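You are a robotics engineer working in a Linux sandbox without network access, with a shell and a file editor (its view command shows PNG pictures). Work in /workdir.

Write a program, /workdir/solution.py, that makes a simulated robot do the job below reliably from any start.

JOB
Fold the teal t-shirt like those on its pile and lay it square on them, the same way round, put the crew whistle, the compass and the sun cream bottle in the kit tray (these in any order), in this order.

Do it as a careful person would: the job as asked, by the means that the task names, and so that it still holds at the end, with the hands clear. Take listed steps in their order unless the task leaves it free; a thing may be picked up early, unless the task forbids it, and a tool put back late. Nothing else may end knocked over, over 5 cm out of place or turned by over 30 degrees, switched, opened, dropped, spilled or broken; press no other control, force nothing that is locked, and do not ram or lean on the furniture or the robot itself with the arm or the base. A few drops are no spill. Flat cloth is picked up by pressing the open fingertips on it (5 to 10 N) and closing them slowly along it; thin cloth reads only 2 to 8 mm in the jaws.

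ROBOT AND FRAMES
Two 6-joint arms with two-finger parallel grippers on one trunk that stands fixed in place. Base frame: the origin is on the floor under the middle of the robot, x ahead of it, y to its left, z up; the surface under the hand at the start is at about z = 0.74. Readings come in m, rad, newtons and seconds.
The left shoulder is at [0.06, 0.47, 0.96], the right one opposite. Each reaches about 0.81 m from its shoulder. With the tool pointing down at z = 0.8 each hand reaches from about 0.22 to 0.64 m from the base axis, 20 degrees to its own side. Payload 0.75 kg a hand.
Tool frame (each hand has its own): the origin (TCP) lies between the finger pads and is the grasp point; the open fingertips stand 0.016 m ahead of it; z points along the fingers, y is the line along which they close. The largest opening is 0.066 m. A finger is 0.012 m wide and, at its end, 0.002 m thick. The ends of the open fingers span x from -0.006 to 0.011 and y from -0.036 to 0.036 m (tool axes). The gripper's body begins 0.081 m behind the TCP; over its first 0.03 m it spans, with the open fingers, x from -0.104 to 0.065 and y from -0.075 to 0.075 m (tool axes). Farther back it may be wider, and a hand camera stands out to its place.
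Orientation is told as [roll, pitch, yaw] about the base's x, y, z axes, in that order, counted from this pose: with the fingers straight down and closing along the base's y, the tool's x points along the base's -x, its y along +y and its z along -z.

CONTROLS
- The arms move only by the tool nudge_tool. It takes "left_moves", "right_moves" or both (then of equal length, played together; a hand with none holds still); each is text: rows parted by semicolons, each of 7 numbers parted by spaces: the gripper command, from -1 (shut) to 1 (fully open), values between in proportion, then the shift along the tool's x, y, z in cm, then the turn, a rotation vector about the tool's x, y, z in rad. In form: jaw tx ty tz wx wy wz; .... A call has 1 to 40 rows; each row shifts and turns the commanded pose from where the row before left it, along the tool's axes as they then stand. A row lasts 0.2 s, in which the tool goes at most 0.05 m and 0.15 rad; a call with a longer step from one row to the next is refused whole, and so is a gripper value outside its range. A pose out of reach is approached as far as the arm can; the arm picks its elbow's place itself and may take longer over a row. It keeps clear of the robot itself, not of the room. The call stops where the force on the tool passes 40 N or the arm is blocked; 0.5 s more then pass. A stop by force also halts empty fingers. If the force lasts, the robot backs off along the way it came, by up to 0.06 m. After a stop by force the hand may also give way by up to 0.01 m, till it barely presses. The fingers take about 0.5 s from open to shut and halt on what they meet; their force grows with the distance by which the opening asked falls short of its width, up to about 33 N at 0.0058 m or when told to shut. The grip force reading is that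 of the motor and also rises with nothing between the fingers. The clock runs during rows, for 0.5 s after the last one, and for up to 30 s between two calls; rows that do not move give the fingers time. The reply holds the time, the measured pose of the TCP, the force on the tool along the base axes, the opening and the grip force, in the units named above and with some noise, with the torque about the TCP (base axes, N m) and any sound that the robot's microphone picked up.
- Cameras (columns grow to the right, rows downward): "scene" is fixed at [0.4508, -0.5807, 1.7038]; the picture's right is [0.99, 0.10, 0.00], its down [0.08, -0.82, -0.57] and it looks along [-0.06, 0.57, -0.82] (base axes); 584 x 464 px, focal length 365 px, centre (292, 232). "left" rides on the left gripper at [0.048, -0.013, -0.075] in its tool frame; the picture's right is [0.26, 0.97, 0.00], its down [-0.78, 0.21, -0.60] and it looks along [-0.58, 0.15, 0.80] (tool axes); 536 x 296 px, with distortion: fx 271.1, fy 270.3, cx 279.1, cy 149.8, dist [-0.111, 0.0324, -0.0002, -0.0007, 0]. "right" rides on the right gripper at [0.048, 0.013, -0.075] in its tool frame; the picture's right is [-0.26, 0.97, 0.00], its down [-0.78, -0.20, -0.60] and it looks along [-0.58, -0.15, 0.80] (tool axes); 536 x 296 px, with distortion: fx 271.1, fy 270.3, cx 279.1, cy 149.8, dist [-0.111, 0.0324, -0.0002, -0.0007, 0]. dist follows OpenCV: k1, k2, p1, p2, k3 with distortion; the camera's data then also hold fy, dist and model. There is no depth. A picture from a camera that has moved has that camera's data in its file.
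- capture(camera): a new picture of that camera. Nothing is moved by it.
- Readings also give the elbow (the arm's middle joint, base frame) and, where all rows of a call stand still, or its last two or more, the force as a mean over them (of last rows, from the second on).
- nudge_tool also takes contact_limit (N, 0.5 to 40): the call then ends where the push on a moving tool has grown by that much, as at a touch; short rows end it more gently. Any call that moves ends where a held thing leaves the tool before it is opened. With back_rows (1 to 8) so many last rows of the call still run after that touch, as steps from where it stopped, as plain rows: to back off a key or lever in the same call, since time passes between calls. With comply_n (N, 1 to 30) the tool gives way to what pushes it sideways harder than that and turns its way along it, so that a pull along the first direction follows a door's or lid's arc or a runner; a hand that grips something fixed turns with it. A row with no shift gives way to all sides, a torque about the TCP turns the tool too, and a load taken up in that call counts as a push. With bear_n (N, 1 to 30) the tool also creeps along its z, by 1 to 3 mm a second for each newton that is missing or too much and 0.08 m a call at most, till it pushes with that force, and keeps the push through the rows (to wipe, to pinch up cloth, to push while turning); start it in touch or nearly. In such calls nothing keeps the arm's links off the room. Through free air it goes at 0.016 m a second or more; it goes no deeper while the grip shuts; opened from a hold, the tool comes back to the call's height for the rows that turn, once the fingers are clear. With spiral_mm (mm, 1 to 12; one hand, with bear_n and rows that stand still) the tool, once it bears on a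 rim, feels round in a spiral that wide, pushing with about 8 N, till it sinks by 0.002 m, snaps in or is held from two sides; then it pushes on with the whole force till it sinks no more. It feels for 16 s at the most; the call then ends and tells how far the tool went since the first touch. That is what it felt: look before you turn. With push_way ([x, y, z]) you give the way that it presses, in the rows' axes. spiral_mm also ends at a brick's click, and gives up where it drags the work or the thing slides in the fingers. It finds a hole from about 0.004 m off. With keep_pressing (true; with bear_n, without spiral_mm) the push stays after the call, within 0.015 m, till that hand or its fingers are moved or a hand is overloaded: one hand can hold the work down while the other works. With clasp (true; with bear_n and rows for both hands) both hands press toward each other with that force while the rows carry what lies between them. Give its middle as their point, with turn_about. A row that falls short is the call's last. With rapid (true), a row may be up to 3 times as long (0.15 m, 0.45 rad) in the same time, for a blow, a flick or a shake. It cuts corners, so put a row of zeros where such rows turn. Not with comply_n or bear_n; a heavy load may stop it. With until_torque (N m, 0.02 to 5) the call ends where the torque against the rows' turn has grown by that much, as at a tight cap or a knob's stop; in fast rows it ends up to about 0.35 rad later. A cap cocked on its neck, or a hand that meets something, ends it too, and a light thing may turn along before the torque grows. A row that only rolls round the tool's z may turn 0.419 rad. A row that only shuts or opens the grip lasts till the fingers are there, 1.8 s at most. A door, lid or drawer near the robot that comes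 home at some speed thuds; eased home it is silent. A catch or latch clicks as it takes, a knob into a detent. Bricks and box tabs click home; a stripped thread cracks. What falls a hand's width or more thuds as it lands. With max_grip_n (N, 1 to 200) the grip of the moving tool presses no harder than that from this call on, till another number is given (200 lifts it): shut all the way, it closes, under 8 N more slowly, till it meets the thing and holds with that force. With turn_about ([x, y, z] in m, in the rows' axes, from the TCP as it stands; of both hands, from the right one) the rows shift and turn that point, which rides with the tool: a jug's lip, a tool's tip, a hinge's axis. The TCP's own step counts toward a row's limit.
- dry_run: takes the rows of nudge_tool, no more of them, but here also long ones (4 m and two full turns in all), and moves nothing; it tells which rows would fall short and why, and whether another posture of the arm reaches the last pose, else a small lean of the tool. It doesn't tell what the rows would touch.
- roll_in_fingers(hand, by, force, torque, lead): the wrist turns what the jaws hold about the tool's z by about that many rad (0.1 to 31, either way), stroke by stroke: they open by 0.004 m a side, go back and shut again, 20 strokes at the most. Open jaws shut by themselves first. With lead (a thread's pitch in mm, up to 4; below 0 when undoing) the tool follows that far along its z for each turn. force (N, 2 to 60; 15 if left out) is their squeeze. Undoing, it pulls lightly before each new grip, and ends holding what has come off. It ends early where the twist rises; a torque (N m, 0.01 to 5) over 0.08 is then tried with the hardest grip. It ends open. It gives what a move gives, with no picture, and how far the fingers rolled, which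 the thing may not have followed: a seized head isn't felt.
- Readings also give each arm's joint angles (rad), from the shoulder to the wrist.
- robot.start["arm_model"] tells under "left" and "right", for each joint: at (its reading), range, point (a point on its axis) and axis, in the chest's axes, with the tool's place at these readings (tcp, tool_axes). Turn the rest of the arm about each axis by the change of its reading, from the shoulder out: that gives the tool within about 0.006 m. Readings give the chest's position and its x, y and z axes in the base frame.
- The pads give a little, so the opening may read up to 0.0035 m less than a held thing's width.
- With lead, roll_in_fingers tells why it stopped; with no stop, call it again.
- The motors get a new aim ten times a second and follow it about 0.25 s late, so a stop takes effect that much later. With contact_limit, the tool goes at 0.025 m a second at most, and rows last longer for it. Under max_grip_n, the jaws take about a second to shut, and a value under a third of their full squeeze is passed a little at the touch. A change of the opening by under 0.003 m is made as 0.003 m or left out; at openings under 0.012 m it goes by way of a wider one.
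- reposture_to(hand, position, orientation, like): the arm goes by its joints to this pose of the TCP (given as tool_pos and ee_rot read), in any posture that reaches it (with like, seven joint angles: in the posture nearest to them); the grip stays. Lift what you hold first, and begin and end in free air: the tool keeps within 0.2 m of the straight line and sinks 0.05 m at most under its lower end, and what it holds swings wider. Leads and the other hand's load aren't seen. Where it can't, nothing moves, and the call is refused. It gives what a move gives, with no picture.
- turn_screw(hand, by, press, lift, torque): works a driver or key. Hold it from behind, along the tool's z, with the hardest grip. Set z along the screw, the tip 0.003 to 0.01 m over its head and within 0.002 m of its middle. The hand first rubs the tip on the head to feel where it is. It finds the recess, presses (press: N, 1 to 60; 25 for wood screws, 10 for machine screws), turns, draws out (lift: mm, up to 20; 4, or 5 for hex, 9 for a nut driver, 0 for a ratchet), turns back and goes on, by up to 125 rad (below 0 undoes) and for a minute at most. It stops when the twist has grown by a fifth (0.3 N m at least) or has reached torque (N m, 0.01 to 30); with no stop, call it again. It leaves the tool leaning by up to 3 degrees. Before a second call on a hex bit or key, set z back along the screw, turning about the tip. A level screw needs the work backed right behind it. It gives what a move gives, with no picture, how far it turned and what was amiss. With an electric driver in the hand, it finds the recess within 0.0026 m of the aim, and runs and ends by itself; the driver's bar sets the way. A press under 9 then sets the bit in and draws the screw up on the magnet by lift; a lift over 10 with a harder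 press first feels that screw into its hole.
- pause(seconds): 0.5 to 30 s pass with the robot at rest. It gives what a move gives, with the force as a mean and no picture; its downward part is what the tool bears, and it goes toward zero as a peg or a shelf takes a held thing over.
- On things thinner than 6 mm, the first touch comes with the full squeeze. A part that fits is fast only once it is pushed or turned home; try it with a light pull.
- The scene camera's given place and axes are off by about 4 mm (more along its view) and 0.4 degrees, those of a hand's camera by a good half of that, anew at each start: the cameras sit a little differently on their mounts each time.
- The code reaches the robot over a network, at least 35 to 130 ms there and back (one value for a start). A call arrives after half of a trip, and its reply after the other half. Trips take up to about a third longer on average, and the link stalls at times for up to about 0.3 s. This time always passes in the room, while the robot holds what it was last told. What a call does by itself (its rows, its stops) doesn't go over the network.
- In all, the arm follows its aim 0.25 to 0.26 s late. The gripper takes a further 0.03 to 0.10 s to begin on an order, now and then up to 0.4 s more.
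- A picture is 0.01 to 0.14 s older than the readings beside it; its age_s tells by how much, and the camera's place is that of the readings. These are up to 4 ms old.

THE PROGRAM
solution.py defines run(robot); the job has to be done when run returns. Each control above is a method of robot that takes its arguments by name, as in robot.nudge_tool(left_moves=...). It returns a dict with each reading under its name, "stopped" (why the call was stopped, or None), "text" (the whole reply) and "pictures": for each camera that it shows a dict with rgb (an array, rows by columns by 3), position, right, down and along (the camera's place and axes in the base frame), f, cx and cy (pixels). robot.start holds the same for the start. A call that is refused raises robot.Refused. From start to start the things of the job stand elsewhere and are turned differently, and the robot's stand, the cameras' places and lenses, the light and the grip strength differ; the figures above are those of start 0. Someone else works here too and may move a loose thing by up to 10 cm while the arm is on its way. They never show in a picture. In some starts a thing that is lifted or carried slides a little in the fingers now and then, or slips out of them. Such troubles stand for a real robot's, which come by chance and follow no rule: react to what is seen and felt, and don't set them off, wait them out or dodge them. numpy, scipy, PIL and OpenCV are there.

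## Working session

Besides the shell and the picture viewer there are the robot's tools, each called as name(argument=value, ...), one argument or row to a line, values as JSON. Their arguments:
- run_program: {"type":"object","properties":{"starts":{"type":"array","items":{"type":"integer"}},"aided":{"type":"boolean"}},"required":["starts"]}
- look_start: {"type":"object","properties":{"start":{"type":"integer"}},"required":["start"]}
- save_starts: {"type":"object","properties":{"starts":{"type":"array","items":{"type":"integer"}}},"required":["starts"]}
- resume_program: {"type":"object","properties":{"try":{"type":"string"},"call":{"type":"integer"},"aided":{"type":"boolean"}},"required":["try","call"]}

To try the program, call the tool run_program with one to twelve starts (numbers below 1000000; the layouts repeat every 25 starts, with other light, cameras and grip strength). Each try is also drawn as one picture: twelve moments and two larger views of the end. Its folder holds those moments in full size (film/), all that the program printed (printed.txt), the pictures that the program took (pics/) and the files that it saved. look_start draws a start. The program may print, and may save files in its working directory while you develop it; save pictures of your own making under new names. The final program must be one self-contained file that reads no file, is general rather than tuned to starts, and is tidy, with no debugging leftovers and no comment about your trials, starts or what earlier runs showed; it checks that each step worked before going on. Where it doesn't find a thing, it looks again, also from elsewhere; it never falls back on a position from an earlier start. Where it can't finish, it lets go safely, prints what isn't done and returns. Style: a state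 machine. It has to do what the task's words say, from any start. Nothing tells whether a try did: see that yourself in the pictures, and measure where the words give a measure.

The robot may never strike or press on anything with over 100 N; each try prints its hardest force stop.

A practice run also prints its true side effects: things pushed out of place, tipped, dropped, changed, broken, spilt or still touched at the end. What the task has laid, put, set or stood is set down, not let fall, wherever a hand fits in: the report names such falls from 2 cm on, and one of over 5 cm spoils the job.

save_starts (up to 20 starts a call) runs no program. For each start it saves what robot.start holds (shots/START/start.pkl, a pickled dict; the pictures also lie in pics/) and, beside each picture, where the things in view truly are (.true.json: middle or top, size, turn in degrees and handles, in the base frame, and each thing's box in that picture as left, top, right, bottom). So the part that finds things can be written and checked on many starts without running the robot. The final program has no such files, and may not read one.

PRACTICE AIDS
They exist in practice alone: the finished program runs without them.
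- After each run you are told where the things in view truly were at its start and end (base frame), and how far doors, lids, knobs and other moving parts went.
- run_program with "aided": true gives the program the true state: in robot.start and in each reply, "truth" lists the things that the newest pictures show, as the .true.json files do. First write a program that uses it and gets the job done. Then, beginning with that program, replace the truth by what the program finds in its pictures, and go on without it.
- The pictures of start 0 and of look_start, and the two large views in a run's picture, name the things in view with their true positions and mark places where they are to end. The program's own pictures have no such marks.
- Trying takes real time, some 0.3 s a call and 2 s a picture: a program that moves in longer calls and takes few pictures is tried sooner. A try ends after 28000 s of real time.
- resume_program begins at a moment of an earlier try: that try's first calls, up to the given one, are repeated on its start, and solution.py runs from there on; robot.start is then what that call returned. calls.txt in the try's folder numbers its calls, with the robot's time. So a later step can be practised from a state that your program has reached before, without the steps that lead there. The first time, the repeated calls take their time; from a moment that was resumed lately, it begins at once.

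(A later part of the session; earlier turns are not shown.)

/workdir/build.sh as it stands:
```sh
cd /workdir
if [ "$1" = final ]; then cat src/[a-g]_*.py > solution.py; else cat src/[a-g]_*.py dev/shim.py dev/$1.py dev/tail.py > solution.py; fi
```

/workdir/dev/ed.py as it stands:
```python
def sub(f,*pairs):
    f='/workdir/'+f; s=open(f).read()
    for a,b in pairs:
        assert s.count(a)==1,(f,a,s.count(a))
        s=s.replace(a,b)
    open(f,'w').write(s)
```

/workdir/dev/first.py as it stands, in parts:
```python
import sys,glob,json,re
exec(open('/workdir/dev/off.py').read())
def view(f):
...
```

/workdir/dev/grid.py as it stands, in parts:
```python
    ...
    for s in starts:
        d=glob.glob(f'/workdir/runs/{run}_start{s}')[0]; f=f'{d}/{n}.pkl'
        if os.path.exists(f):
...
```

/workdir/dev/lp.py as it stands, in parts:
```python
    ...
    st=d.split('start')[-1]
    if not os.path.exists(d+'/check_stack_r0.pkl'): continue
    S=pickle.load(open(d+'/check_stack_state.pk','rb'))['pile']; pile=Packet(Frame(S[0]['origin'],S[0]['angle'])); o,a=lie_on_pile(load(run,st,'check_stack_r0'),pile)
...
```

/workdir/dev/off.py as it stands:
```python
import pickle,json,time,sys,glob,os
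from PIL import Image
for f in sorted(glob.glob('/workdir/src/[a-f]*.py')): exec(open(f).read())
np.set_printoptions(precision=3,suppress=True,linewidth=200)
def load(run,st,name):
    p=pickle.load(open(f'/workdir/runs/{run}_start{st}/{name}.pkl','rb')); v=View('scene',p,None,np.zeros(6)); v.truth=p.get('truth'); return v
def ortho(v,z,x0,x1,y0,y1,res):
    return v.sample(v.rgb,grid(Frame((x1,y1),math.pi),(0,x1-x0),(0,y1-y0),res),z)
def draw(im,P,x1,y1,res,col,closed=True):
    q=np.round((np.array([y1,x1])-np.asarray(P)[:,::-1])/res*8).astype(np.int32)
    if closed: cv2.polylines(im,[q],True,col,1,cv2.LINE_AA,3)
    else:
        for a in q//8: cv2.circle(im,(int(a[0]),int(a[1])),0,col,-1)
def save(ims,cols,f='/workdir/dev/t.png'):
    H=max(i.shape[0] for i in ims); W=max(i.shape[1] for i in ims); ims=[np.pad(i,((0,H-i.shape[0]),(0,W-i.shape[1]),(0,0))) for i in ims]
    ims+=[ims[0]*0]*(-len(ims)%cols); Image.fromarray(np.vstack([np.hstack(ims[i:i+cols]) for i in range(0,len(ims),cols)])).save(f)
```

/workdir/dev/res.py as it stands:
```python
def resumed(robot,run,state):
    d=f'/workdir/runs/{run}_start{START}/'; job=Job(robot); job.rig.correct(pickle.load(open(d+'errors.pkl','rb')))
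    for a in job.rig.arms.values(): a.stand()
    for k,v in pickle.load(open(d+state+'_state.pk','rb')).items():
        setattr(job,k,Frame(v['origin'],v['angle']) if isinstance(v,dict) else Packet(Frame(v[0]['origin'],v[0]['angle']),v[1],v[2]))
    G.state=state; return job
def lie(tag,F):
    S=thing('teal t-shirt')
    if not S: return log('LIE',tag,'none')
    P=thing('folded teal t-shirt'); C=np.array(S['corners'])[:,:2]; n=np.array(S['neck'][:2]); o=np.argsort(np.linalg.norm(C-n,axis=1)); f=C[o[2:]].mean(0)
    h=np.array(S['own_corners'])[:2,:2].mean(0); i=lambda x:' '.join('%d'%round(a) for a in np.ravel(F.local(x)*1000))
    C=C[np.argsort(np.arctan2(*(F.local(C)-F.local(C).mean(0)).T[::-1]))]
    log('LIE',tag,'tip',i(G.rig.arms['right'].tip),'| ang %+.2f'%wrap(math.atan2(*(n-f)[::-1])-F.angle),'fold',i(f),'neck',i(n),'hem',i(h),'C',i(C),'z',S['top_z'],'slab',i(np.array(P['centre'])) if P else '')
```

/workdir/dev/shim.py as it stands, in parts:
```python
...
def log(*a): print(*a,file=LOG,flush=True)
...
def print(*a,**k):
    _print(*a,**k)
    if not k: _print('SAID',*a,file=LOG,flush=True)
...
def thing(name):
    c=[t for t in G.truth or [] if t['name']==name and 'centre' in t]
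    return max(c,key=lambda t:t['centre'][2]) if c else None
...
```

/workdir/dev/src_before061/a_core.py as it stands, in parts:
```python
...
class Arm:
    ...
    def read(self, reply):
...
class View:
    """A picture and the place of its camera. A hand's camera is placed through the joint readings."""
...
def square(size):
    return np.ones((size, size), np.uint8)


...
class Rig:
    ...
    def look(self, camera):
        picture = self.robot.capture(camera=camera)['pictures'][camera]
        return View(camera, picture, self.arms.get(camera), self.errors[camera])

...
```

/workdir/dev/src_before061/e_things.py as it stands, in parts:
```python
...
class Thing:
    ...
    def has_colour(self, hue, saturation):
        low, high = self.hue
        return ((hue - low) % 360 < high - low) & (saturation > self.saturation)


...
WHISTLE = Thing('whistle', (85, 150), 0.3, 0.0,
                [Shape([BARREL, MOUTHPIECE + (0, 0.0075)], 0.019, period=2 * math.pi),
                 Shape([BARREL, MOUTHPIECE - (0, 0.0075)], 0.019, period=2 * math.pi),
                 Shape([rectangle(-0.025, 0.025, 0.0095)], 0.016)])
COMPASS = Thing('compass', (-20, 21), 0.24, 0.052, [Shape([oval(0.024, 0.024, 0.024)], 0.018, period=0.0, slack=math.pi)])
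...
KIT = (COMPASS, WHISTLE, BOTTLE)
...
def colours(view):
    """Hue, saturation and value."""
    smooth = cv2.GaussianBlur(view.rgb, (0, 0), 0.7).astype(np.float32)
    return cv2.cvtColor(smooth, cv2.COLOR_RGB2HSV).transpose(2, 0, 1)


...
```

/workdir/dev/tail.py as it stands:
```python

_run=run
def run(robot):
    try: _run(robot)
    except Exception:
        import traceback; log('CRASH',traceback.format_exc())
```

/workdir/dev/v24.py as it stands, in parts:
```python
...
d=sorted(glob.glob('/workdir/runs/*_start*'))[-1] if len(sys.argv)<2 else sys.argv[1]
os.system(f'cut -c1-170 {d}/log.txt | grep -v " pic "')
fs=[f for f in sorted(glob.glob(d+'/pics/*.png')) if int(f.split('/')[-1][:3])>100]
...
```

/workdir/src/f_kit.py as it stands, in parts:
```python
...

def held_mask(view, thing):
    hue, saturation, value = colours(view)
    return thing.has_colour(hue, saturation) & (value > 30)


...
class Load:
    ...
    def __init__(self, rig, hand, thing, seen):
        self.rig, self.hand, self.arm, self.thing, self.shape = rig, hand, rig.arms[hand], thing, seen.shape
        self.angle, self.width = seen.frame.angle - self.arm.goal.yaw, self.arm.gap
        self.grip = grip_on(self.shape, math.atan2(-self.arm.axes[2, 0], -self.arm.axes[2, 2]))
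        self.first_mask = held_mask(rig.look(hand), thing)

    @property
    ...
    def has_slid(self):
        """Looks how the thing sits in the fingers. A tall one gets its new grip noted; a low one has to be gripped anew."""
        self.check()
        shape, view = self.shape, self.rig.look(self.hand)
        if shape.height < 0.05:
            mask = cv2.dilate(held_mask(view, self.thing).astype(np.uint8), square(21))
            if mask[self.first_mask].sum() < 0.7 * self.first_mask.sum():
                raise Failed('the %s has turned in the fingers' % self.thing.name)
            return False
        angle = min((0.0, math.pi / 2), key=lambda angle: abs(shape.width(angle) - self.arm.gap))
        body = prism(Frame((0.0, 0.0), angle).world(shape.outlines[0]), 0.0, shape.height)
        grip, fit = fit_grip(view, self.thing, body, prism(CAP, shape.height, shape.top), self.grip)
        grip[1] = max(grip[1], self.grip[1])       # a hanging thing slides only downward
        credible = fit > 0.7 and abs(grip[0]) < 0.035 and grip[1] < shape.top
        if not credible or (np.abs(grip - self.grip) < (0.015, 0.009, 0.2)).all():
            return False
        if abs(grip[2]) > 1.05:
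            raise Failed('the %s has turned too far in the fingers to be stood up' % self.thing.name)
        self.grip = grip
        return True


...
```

```bash
cd /workdir && d=$(ls -d runs/*_start* | tail -1); echo $d; cut -c1-170 $d/log.txt | grep -v " pic " | head -90; python3 - $d <<'E'
import sys
exec(open('/workdir/dev/off.py').read())
d=sys.argv[1]; ims=[]
names=[l.split()[2] for l in open(d+'/log.txt') if 'MASK' in l]; things=[l.split()[3] for l in open(d+'/log.txt') if 'MASK' in l]
v=View('scene',pickle.load(open(d+'/check_stack_r0.pkl','rb')),None,np.zeros(6)); ims.append(v.rgb)
for n,t in zip(names,things):
    T=[k for k in KIT if k.name.startswith(t)][0]
    v=View('scene',pickle.load(open(f'{d}/{n}.pkl','rb')),None,np.zeros(6)); m=held_mask(v,T)
    if n.startswith('pick'): first=m
    r=cv2.dilate(m.astype(np.uint8),square(21))[first].mean(); im=v.rgb.copy(); im[cv2.morphologyEx(m.astype(np.uint8),cv2.MORPH_GRADIENT,square(2))>0]=(0,0,255)
    cv2.putText(im,'%s %.2f'%(n,r),(4,16),0,0.6,(0,0,255),2); ims.append(im)
save(ims,3)
E
```

```text
runs/061_start848
draw       c1 t=147/53 r [0.359 0.04  0.787] e=[ -5.  -3. -13.] yaw=0.1 tilt=1 F=[ -7. -13.   1.] gap=0.0046
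draw       c2 t=148/69 r [0.368 0.006 0.758] e=[ 0. -3. -2.] yaw=0.1 tilt=1 F=[ 8. 12. -3.] gap=0.0046
let_go     c4 t=151/102 r [ 0.371 -0.022  0.846] e=[ 1. -0. -0.] yaw=0.1 tilt=0 F=[-0. -1. -4.] gap=0.0247
STATE check_packet c4
look_down  c5 t=155/108 r [0.366 0.055 1.066] e=[-0.  0.  6.] yaw=-1.6 tilt=27 F=[5. 6. 3.] gap=0.0655
   measure_packet check_packet_r0 (0.250,0.042,0.18) L=0.233 W=0.181 rel [-0.012 -0.016] 0.08
look_down  c7 t=158/113 r [ 0.379 -0.336  1.079] e=[-2.  0. -1.] yaw=-1.6 tilt=24 F=[6. 1. 2.] gap=0.0655
   measure_packet check_packet_r1 (0.220,-0.301,0.01) L=0.221 W=0.178 rel [ 0.006 -0.006] 0.08
look_down  c9 t=159/116 r [ 0.33  -0.311  1.081] e=[ 0. -2.  1.] yaw=-1.6 tilt=25 F=[5. 1. 3.] gap=0.0655
   measure_packet check_packet_r2 (0.219,-0.296,-0.02) L=0.221 W=0.178 rel [-0.001  0.009] -0.02
STATE stack c10
hover      c11 t=164/123 r [ 0.361 -0.006  0.813] e=[-7.  1. -2.] yaw=0.2 tilt=7 F=[1. 1. 1.] gap=0.0655
press_and_ c12 t=164/124 r [ 0.37  -0.007  0.782] e=[ 2. -0.  2.] yaw=0.2 tilt=8 F=[1. 2. 2.] gap=0.0655
press_and_ c13 t=166/136 r [ 0.369 -0.004  0.743] e=[1. 3. 4.] yaw=0.2 tilt=8 F=[-1. -2.  6.] gap=0.0655
press_and_ c14 t=167/144 r [ 0.369 -0.004  0.743] e=[1. 3. 9.] yaw=0.2 tilt=8 F=[ -9. -13.  16.] gap=0.066
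press_and_ c15 t=169/171 r [0.371 0.031 0.744] e=[ 9.  5. 16.] yaw=0.2 tilt=26 F=[ 4.  1. 10.] gap=0.0084
   press_and_close PINCH stack {'r': 0.0084}
draw       c16 t=171/191 r [0.366 0.058 0.799] e=[-1.  3. -1.] yaw=0.2 tilt=5 F=[ -7. -12.  -1.] gap=0.0082
draw       c17 t=176/255 r [ 0.334 -0.339  0.802] e=[6. 1. 0.] yaw=0.0 tilt=1 F=[-5. -2.  2.] gap=0.0079
let_go     c19 t=179/282 r [ 0.329 -0.371  0.889] e=[ 1. -1.  1.] yaw=0.0 tilt=0 F=[ 1.  0. -5.] gap=0.025
STATE check_stack c19
look_down  c20 t=182/288 r [ 0.329 -0.268  1.101] e=[-2. -2.  1.] yaw=-1.6 tilt=25 F=[ 0. -1. -3.] gap=0.0655
   lie_on_pile STACK (np.float64(0.013927558731378395), True)
STATE check_tray c21
   find_thing check_tray_s0 kit tra (0.550,0.464,1.66) shape0 fit=0.67 view=1.00
   find_thing check_tray_s0 compass (0.264,0.292,0.00) shape0 fit=0.60 view=1.00
   find_thing check_tray_s0 whistle (0.398,0.529,1.13) shape0 fit=0.73 view=1.00
   find_thing check_tray_s0 sun cre (0.512,-0.276,1.83) shape0 fit=0.79 view=1.00
park       c23 t=187/295 r [ 0.298 -0.499  0.976] e=[-2.  1. -4.] yaw=0.0 tilt=1 F=[1. 0. 3.] gap=0.0355
look_down  c24 t=190/298 l [0.553 0.471 1.054] e=[ 2.  1. -6.] yaw=1.6 tilt=24 F=[-9. -2. -4.] gap=0.066
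   find_thing check_tray_l0 kit tra (0.549,0.454,1.40) shape0 fit=0.95 view=0.99
   find_thing check_tray_l0 compass (0.264,0.300,0.00) shape0 fit=0.86 view=1.00
   find_thing check_tray_l0 whistle (0.389,0.544,1.05) shape1 fit=0.69 view=0.43
STATE find_thing c25
look_down  c26 t=193/302 l [0.262 0.306 0.984] e=[-3. -1.  4.] yaw=1.6 tilt=25 F=[ 5. -2.  0.] gap=0.066
   find_thing find_thing_l0 compass (0.259,0.297,0.00) shape0 fit=0.97 view=1.00
   find_thing find_thing_l0 whistle (0.398,0.530,1.05) shape0 fit=0.86 view=1.00
STATE pick_up c27
pick_up    c29 t=197/307 l [0.247 0.295 0.806] e=[-1. -2. -2.] yaw=0.0 tilt=1 F=[-0. -1.  3.] gap=0.066
   find_thing pick_up_l0 compass (0.259,0.297,0.00) shape0 fit=0.95 view=0.99
pick_up    c31 t=198/309 l [0.262 0.294 0.768] e=[ 3. -3.  0.] yaw=0.0 tilt=1 F=[-4.  2.  2.] gap=0.066
pick_up    c32 t=199/311 l [0.257 0.3   0.743] e=[-2.  3. -0.] yaw=0.0 tilt=0 F=[ 0. -1.  3.] gap=0.066
   held_mask MASK pick_up_l1 compass 6382
   pick_up PICK compass tilt -0.01 gap 0.0461
STATE put_in_tray c34
carry      c35 t=203/317 l [0.392 0.374 0.769] e=[ 1. -2.  2.] yaw=0.6 tilt=0 F=[-4.  1.  0.] gap=0.0461
   held_mask MASK put_in_tray_l0 compass 6205
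carry      c37 t=206/324 l [0.574 0.484 0.79 ] e=[-0.  4. -1.] yaw=1.4 tilt=1 F=[-8. -1.  0.] gap=0.0461
   held_mask MASK put_in_tray_l1 compass 7166
lower      c39 t=207/327 l [0.578 0.479 0.788] e=[ 3. -1.  1.] yaw=1.4 tilt=1 F=[-0. -0.  2.] gap=0.0461
lower      c40 t=210/330 l [0.576 0.477 0.748] e=[-2. -2.  1.] yaw=1.4 tilt=0 F=[-8.  0.  4.] gap=0.0461
set_down   c42 t=213/334 l [0.576 0.48  0.915] e=[-1.  1. -5.] yaw=1.4 tilt=0 F=[ 0. -0. -4.] gap=0.06
STATE check_tray c42
look_down  c43 t=215/335 l [0.55  0.461 1.062] e=[-1.  1.  2.] yaw=1.6 tilt=24 F=[ 0.  0. -4.] gap=0.065
   find_thing check_tray_l1 kit tra (0.549,0.454,1.40) shape0 fit=0.97 view=1.00
   find_thing check_tray_l1 compass (0.581,0.478,0.00) shape0 fit=0.90 view=1.00
   find_thing check_tray_l1 whistle (0.395,0.536,0.87) shape0 fit=0.77 view=0.60
STATE find_thing c44
look_down  c45 t=217/339 l [0.399 0.534 0.98 ] e=[ 0. -2. -0.] yaw=1.6 tilt=25 F=[ 6.  3. -0.] gap=0.065
   find_thing find_thing_l1 kit tra (0.554,0.469,1.40) shape0 fit=0.86 view=0.51
   find_thing find_thing_l1 compass (0.585,0.479,0.00) shape0 fit=0.97 view=0.94
   find_thing find_thing_l1 whistle (0.398,0.530,1.05) shape0 fit=0.84 view=1.00
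STATE pick_up c46
pick_up    c47 t=220/343 l [0.391 0.52  0.811] e=[-2. -0.  2.] yaw=1.0 tilt=0 F=[ 0. -0.  2.] gap=0.065
   find_thing pick_up_l2 whistle (0.396,0.530,1.05) shape0 fit=0.86 view=0.98
pick_up    c49 t=221/346 l [0.397 0.53  0.769] e=[ 0.  0. -0.] yaw=1.0 tilt=0 F=[-4. -1.  3.] gap=0.047
pick_up    c50 t=222/347 l [0.397 0.529 0.742] e=[ 1. -0. -1.] yaw=1.0 tilt=0 F=[-0. -1.  7.] gap=0.047
   held_mask MASK pick_up_l3 whistle 5773
   pick_up PICK whistle tilt 0.01 gap 0.0218
STATE put_in_tray c52
carry      c53 t=224/351 l [0.417 0.518 0.766] e=[ 4.  1. -1.] yaw=0.9 tilt=1 F=[-6. -0.  1.] gap=0.0218
   held_mask MASK put_in_tray_l2 whistle 5721
carry      c55 t=226/357 l [0.549 0.415 0.794] e=[-2. -2.  3.] yaw=-0.2 tilt=1 F=[-7.  0.  1.] gap=0.0218
   held_mask MASK put_in_tray_l3 whistle 5714
lower      c57 t=227/359 l [0.551 0.418 0.791] e=[ 0.  1. -0.] yaw=-0.2 tilt=0 F=[-7. -0.  1.] gap=0.0218
lower      c58 t=230/364 l [0.547 0.418 0.746] e=[-4. -0. -1.] yaw=-0.2 tilt=0 F=[-5. -0.  6.] gap=0.0218
set_down   c60 t=233/370 l [0.553 0.418 0.918] e=[ 3. -0. -2.] yaw=-0.2 tilt=1 F=[ 1. -0. -4.] gap=0.0358
STATE check_tray c60
look_down  c61 t=237/376 l [0.549 0.461 1.063] e=[-1.  1.  3.] yaw=1.6 tilt=24 F=[-2. -1. -3.] gap=0.0638
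   find_thing check_tray_l2 kit tra (0.552,0.461,1.40) shape0 fit=0.97 view=1.00
   find_thing check_tray_l2 compass (0.583,0.482,0.00) shape0 fit=0.90 view=1.00
   find_thing check_tray_l2 whistle (0.554,0.422,6.20) shape0 fit=0.84 view=1.00
STATE find_thing c62
look_down  c63 t=241/382 r [ 0.515 -0.282  0.984] e=[ 1. -0.  4.] yaw=-1.6 tilt=25 F=[-6. -2. -2.] gap=0.0638
   find_thing find_thing_r0 sun cre (0.512,-0.275,1.66) shape0 fit=0.95 view=1.00
STATE pick_up c64
pick_up    c65 t=243/386 r [ 0.51  -0.262  0.857] e=[-0.  1. -1.] yaw=-1.5 tilt=0 F=[1. 0. 2.] gap=0.0638
   find_thing pick_up_r0 sun cre (0.512,-0.271,1.66) shape0 fit=0.84 view=1.00
pick_up    c67 t=244/388 r [ 0.512 -0.271  0.817] e=[ 0. -1. -1.] yaw=-1.5 tilt=0 F=[1. 0. 2.] gap=0.0518
pick_up    c68 t=245/389 r [ 0.511 -0.27   0.776] e=[-1.  1.  1.] yaw=-1.5 tilt=0 F=[2. 0. 3.] gap=0.0518
```

View /workdir/dev/t.png

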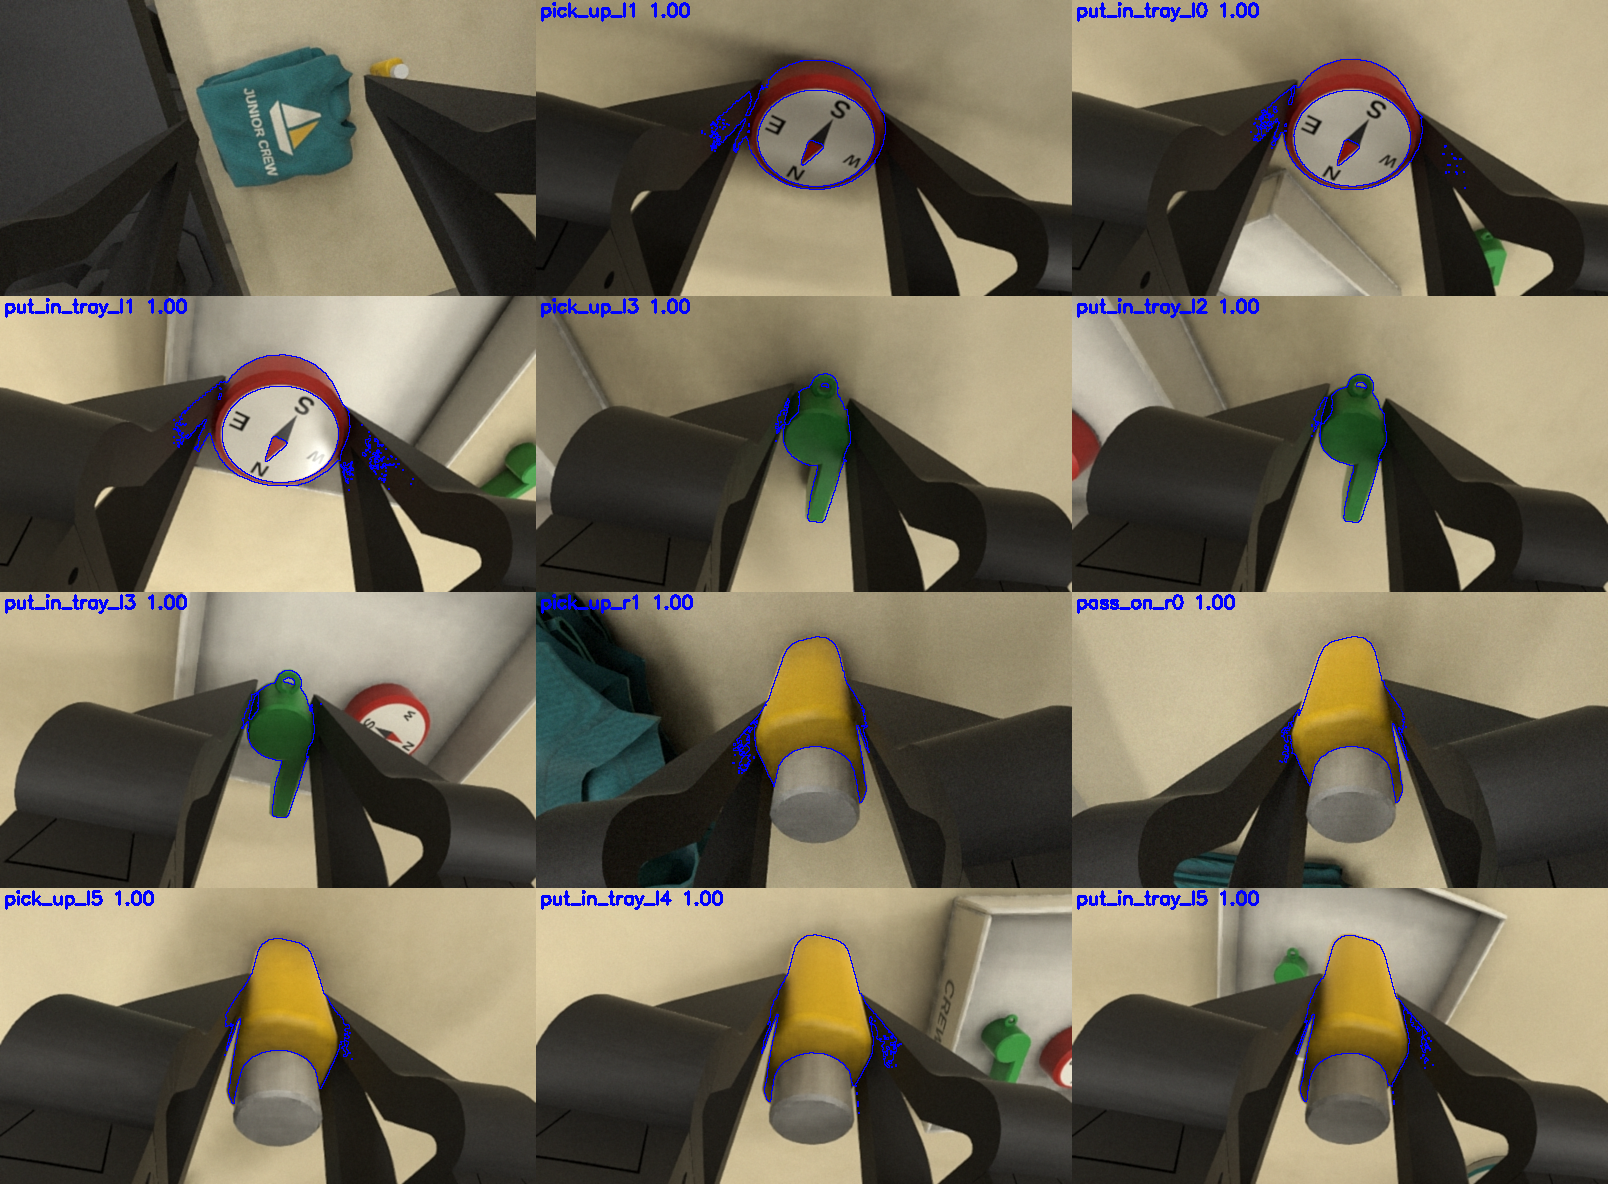

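```bash
cd /workdir && python3 - <<'E'
exec(open('dev/ed.py').read())
sub('src/f_kit.py',
('''def held_mask(view, thing):
    hue, saturation, value = colours(view)
    return thing.has_colour(hue, saturation) & (value > 30)
''','''def held_mask(view, thing, darkest=30):
    hue, saturation, value = colours(view)
    return thing.has_colour(hue, saturation) & (value > darkest)
'''),
('''        self.first_mask = held_mask(rig.look(hand), thing)
''','''        self.first_mask = held_mask(rig.look(hand), thing, darkest=55)     # without its dim glow on the fingers
'''),
('''< 0.7 * self.first_mask.sum()''','''< 0.85 * self.first_mask.sum()'''))
E
python3 - <<'E'
exec(open('/workdir/dev/off.py').read())
for n,T in (('pick_up_l1',COMPASS),('pick_up_l3',WHISTLE)):
    v=load('061',848,n); print([int(held_mask(v,T,k).sum()) for k in (30,45,55,70)])
E
cat dev/fake2.py | head -60; bash build.sh full; timeout 500 python3 dev/fake2.py 0 2>&1 | tail -5
```

```text
[6382, 5039, 4903, 4604]
[5773, 5353, 5019, 3980]
"""fake2.py start [slip] [move]: stand-in with painted pictures"""
import sys; sys.path.insert(0,'/workdir/dev')
from fake import *
import cv2, math
class Fake2(Fake):
    def setup(s,m,n,opts):
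        s.m=m; s.opts=opts; T={}
        for cam in ('left','right','scene'):
            for t in json.load(open(f'/workdir/shots/{n}/pics/000_{cam}.true.json'))['things']:
                if 'centre' in t and (t['name'] not in T or t['centre'][2]>=T[t['name']]['centre'][2]): T[t['name']]=t
        F=lambda k,d=0: m.Frame(T[k]['centre'][:2],math.radians(T[k]['yaw']+d))
        s.items={m.TRAY:F('kit tray',90),m.WHISTLE:F('crew whistle'),m.COMPASS:F('compass'),m.BOTTLE:F('sun cream bottle')}
        s.pile=F('folded teal t-shirt',90) if 'folded teal t-shirt' in T else m.Frame((0.35,-0.4),0.0)
        s.shirt=m.Frame(np.mean(T['teal t-shirt']['own_corners'][:2],0)[:2],0); s.cloth=s.shirt.world(m.OUTLINE); s.cz=0.743; s.held={}; s.mount={}
        for h in m.HANDS:
            p=s.start['pictures'][h]; P,R=s.pose(h); s.mount[h]=(R.T@(np.array(p['position'])-P),[R.T@np.array(p[k]) for k in ('right','down','along')])
    def pose(s,h): return np.array(s.st[h+'_tool_pos']),Rot.from_euler('xyz',s.st[h+'_ee_rot']).as_matrix()@R0
    def nudge_tool(s,**kw):
        m=s.m; out=Fake.nudge_tool(s,**kw)
        for h in m.HANDS:
            if h+'_moves' not in kw: continue
            P,R=s.pose(h); yaw=-math.atan2(R[0,1],R[1,1]); shut=s.st[h+'_finger_gap']<0.005
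            if h in s.held:
                t,l,a=s.held[h]; f=m.Frame(P[:2],yaw); s.items[t]=m.Frame(f.at(*l),yaw+a)
                if not shut: del s.held[h]; print('  set',t.name,np.round(s.items[m.TRAY].local(s.items[t].origin),3),'z',round(P[2]-0.756,3))
                elif 'slip' in s.opts and P[2]>0.79: s.opts.remove('slip'); del s.held[h]; s.st[h+'_finger_gap']=0.0; s.items[t]=s.items[t].moved(0.1,0.05); out=dict(s.st,stopped='slipped')
            elif shut and m.G.state=='pick_up':
                s.st[h+'_finger_gap']=0.0
                for t in m.KIT:
                    if np.linalg.norm(s.items[t].origin-P[:2])<0.015: s.held[h]=(t,m.Frame(P[:2],yaw).local(s.items[t].origin),s.items[t].angle-yaw)
            if h in s.held: s.st[h+'_finger_gap']=s.held[h][0].shapes[0].width()
            out[h+'_finger_gap']=s.st[h+'_finger_gap']
        st=m.G.state; y=s.shirt.origin[1]; R=m.rectangle(0,0.22,0.094)
        if st=='pick_up' and 'move' in s.opts: s.opts.remove('move'); s.items[m.COMPASS]=s.items[m.COMPASS].moved(0.06,0.05)
        if st=='fold_hem': s.cloth=m.Frame((0.187,y),0).world(m.OUTLINE)
        if st=='check_sleeves': s.cloth=m.Frame((0.187,y),0).world(np.vstack([[(0,0.09)],m.SHOULDERS,[(0,-0.09)]]))
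        if st=='fold_in_half': s.cloth=m.Frame((0.49,y),3.1).world(R); s.cz=0.752
        if st=='swing': s.cloth=m.Frame((0.25,y),s.pile.angle).world(R)
        if st=='stack': s.cloth=s.pile.moved(-0.11).world(R); s.cz=0.79
        return out
    def capture(s,camera):
        m=s.m; s.calls+=1; p=dict(s.start['pictures'][camera])
        if camera!='scene':
            P,R=s.pose(camera); p['position']=P+R@s.mount[camera][0]
            for k,a in zip(('right','down','along'),s.mount[camera][1]): p[k]=R@a
        v=m.View('scene',p,None,np.zeros(6)); H,W=v.rgb.shape[:2]; im=np.full((H,W,3),(200,180,145),np.uint8)
        rays=v.rays(np.dstack(np.meshgrid(np.arange(W),np.arange(H))))@v.axes.T
        for poly,z in ((s.pile.world(m.rectangle(-0.1145,0.105,0.0945)),0.775),(s.cloth,s.cz)):
            top=np.zeros((1200,1600),np.uint8); cv2.fillPoly(top,[np.round((poly+(0,0.8))[:,::-1]*1000).astype(np.int32)],1)
            q=((m.meet_level(v.position,rays,z)+(0,0.8))*1000).reshape(H,W,2).astype(np.float32); im[cv2.remap(top,q[...,1],q[...,0],0)>0]=(35,110,120)
        for t,c in ((m.TRAY,(190,186,180)),(m.WHISTLE,(60,150,60)),(m.COMPASS,(170,50,40)),(m.BOTTLE,(200,150,30))):
            if (camera not in s.held or s.held[camera][0] is not t) and (np.r_[s.items[t].origin,0.75]-v.position)@v.axes[:,2]>0.1: im[t.shapes[0].silhouette(v,s.items[t],np.zeros(2),(W,H))]=c
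        p['rgb']=cv2.GaussianBlur(im,(0,0),0.7); return dict(text='',pictures={camera:p})
n=int(sys.argv[1]); d=f'/tmp/fake_start{n}'; os.system(f'rm -rf {d}'); os.makedirs(d); os.chdir(d)
sp=importlib.util.spec_from_file_location('sol','/workdir/solution.py'); m=importlib.util.module_from_spec(sp); sp.loader.exec_module(m)
f=Fake2(n); f.setup(m,n,sys.argv[2:]); m.run(f); print('time',round(f.st['time']),'calls',f.calls); os.system('grep -A25 CRASH log.txt | tail -8')
stack: the shirt's lower half did not come along
check_packet: the folded shirt is not to be seen
Not done: the t-shirt is not folded square onto its pile; the compass is not in the kit tray; the whistle is not in the kit tray; the sun cream bottle is not in the kit tray
time 186 calls 119
```

```bash
cd /workdir && bash build.sh final && python3 -c "import ast;ast.parse(open('solution.py').read())" && cp solution.py dev/final_062.py && diff dev/final_056.py solution.py; awk 'length>135' solution.py | wc -l
```

```text
824a825
> BOTH_HALVES = 0.0057                   # the least that the fingers then read
975,977c976,981
< def draw_onto(rig, packet, pile):
<     """Draws the packet by its right side up over the pile's edge and across it."""
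<     arm, inset, frame = rig.arms['right'], 0.044, packet.middle
---
> def lift_side(rig, packet, inset):
>     """Pinches the packet's right side this far in and peels it up. Gives the grip's place from the packet's middle.
> 
>     If the fingers close further as they rise, the lower half has stayed behind, and the side is laid back.
>     """
>     arm, frame = rig.arms['right'], packet.middle
982,983c986,987
<         return Pinch(packet.frame.at(SIDE_GRIP, inset - edge), -frame.v, frame.angle, inset + 0.018, frame.v * 0.13,
<                      force=11.5, thickness=0.02, scoop=0.3, least=0.0057)
---
>         return Pinch(packet.frame.at(SIDE_GRIP, inset - edge), -frame.v, frame.angle, min(OPEN, inset + 0.018),
>                      frame.v * 0.13, force=11.5, thickness=0.02, scoop=0.3, least=BOTH_HALVES)
986c990,1001
<     grip_u, grip_v = frame.local(arm.tip)
---
>     low, gap = Pose(arm.tip[:2], TABLE + 0.02, frame.angle), arm.gap
>     draw(rig, {'right': [low.but(lean=arm.goal.lean), low.but(by=frame.v * 0.025, up=0.04)]}, 0.02)
>     if arm.gap < max(0.93 * BOTH_HALVES, gap - 0.0012):
>         draw(rig, {'right': [low.but(by=-frame.v * 0.01)]}, 0.02)
>         let_go(rig, {'right': -frame.v}, 0.025)
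>         raise Failed("the shirt's lower half did not come along")
>     return frame.local(low.xy)
> 
> 
> def draw_onto(rig, packet, pile, inset):
>     """Draws the packet by its right side up over the pile's edge and across it."""
>     grip_u, grip_v = lift_side(rig, packet, inset)
992c1007
<     draw(rig, {'right': [arm.goal.but(z=TABLE + 0.03)] + path}, 0.02)
---
>     draw(rig, {'right': path}, 0.02)
1230a1246,1250
> def held_mask(view, thing, darkest=30):
>     hue, saturation, value = colours(view)
>     return thing.has_colour(hue, saturation) & (value > darkest)
> 
> 
1233,1234c1253
<     hue, saturation, value = colours(view)
<     arm, mask = view.arm, thing.has_colour(hue, saturation) & (value > 30)
---
>     arm, mask = view.arm, held_mask(view, thing)
1258a1278
>         self.first_mask = held_mask(rig.look(hand), thing, darkest=55)     # without its dim glow on the fingers
1274,1275c1294
<         """Looks how a tall thing sits in the fingers, as it can slide far before it is lost, and notes a new grip."""
<         shape = self.shape
---
>         """Looks how the thing sits in the fingers. A tall one gets its new grip noted; a low one has to be gripped anew."""
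1276a1296
>         shape, view = self.shape, self.rig.look(self.hand)
1277a1298,1300
>             mask = cv2.dilate(held_mask(view, self.thing).astype(np.uint8), square(21))
>             if mask[self.first_mask].sum() < 0.85 * self.first_mask.sum():
>                 raise Failed('the %s has turned in the fingers' % self.thing.name)
1281c1304
<         grip, fit = fit_grip(self.rig.look(self.hand), self.thing, body, prism(CAP, shape.height, shape.top), self.grip)
---
>         grip, fit = fit_grip(view, self.thing, body, prism(CAP, shape.height, shape.top), self.grip)
1412c1435
<         self.sleeves_out, self.brushed = HANDS, 0
---
>         self.sleeves_out, self.brushed, self.side_pinches = HANDS, 0, 0
1509c1532,1533
<         draw_onto(self.rig, self.packet, self.pile)
---
>         self.side_pinches += 1
>         draw_onto(self.rig, self.packet, self.pile, inset=0.044 if self.side_pinches == 1 else 0.054)
1
```

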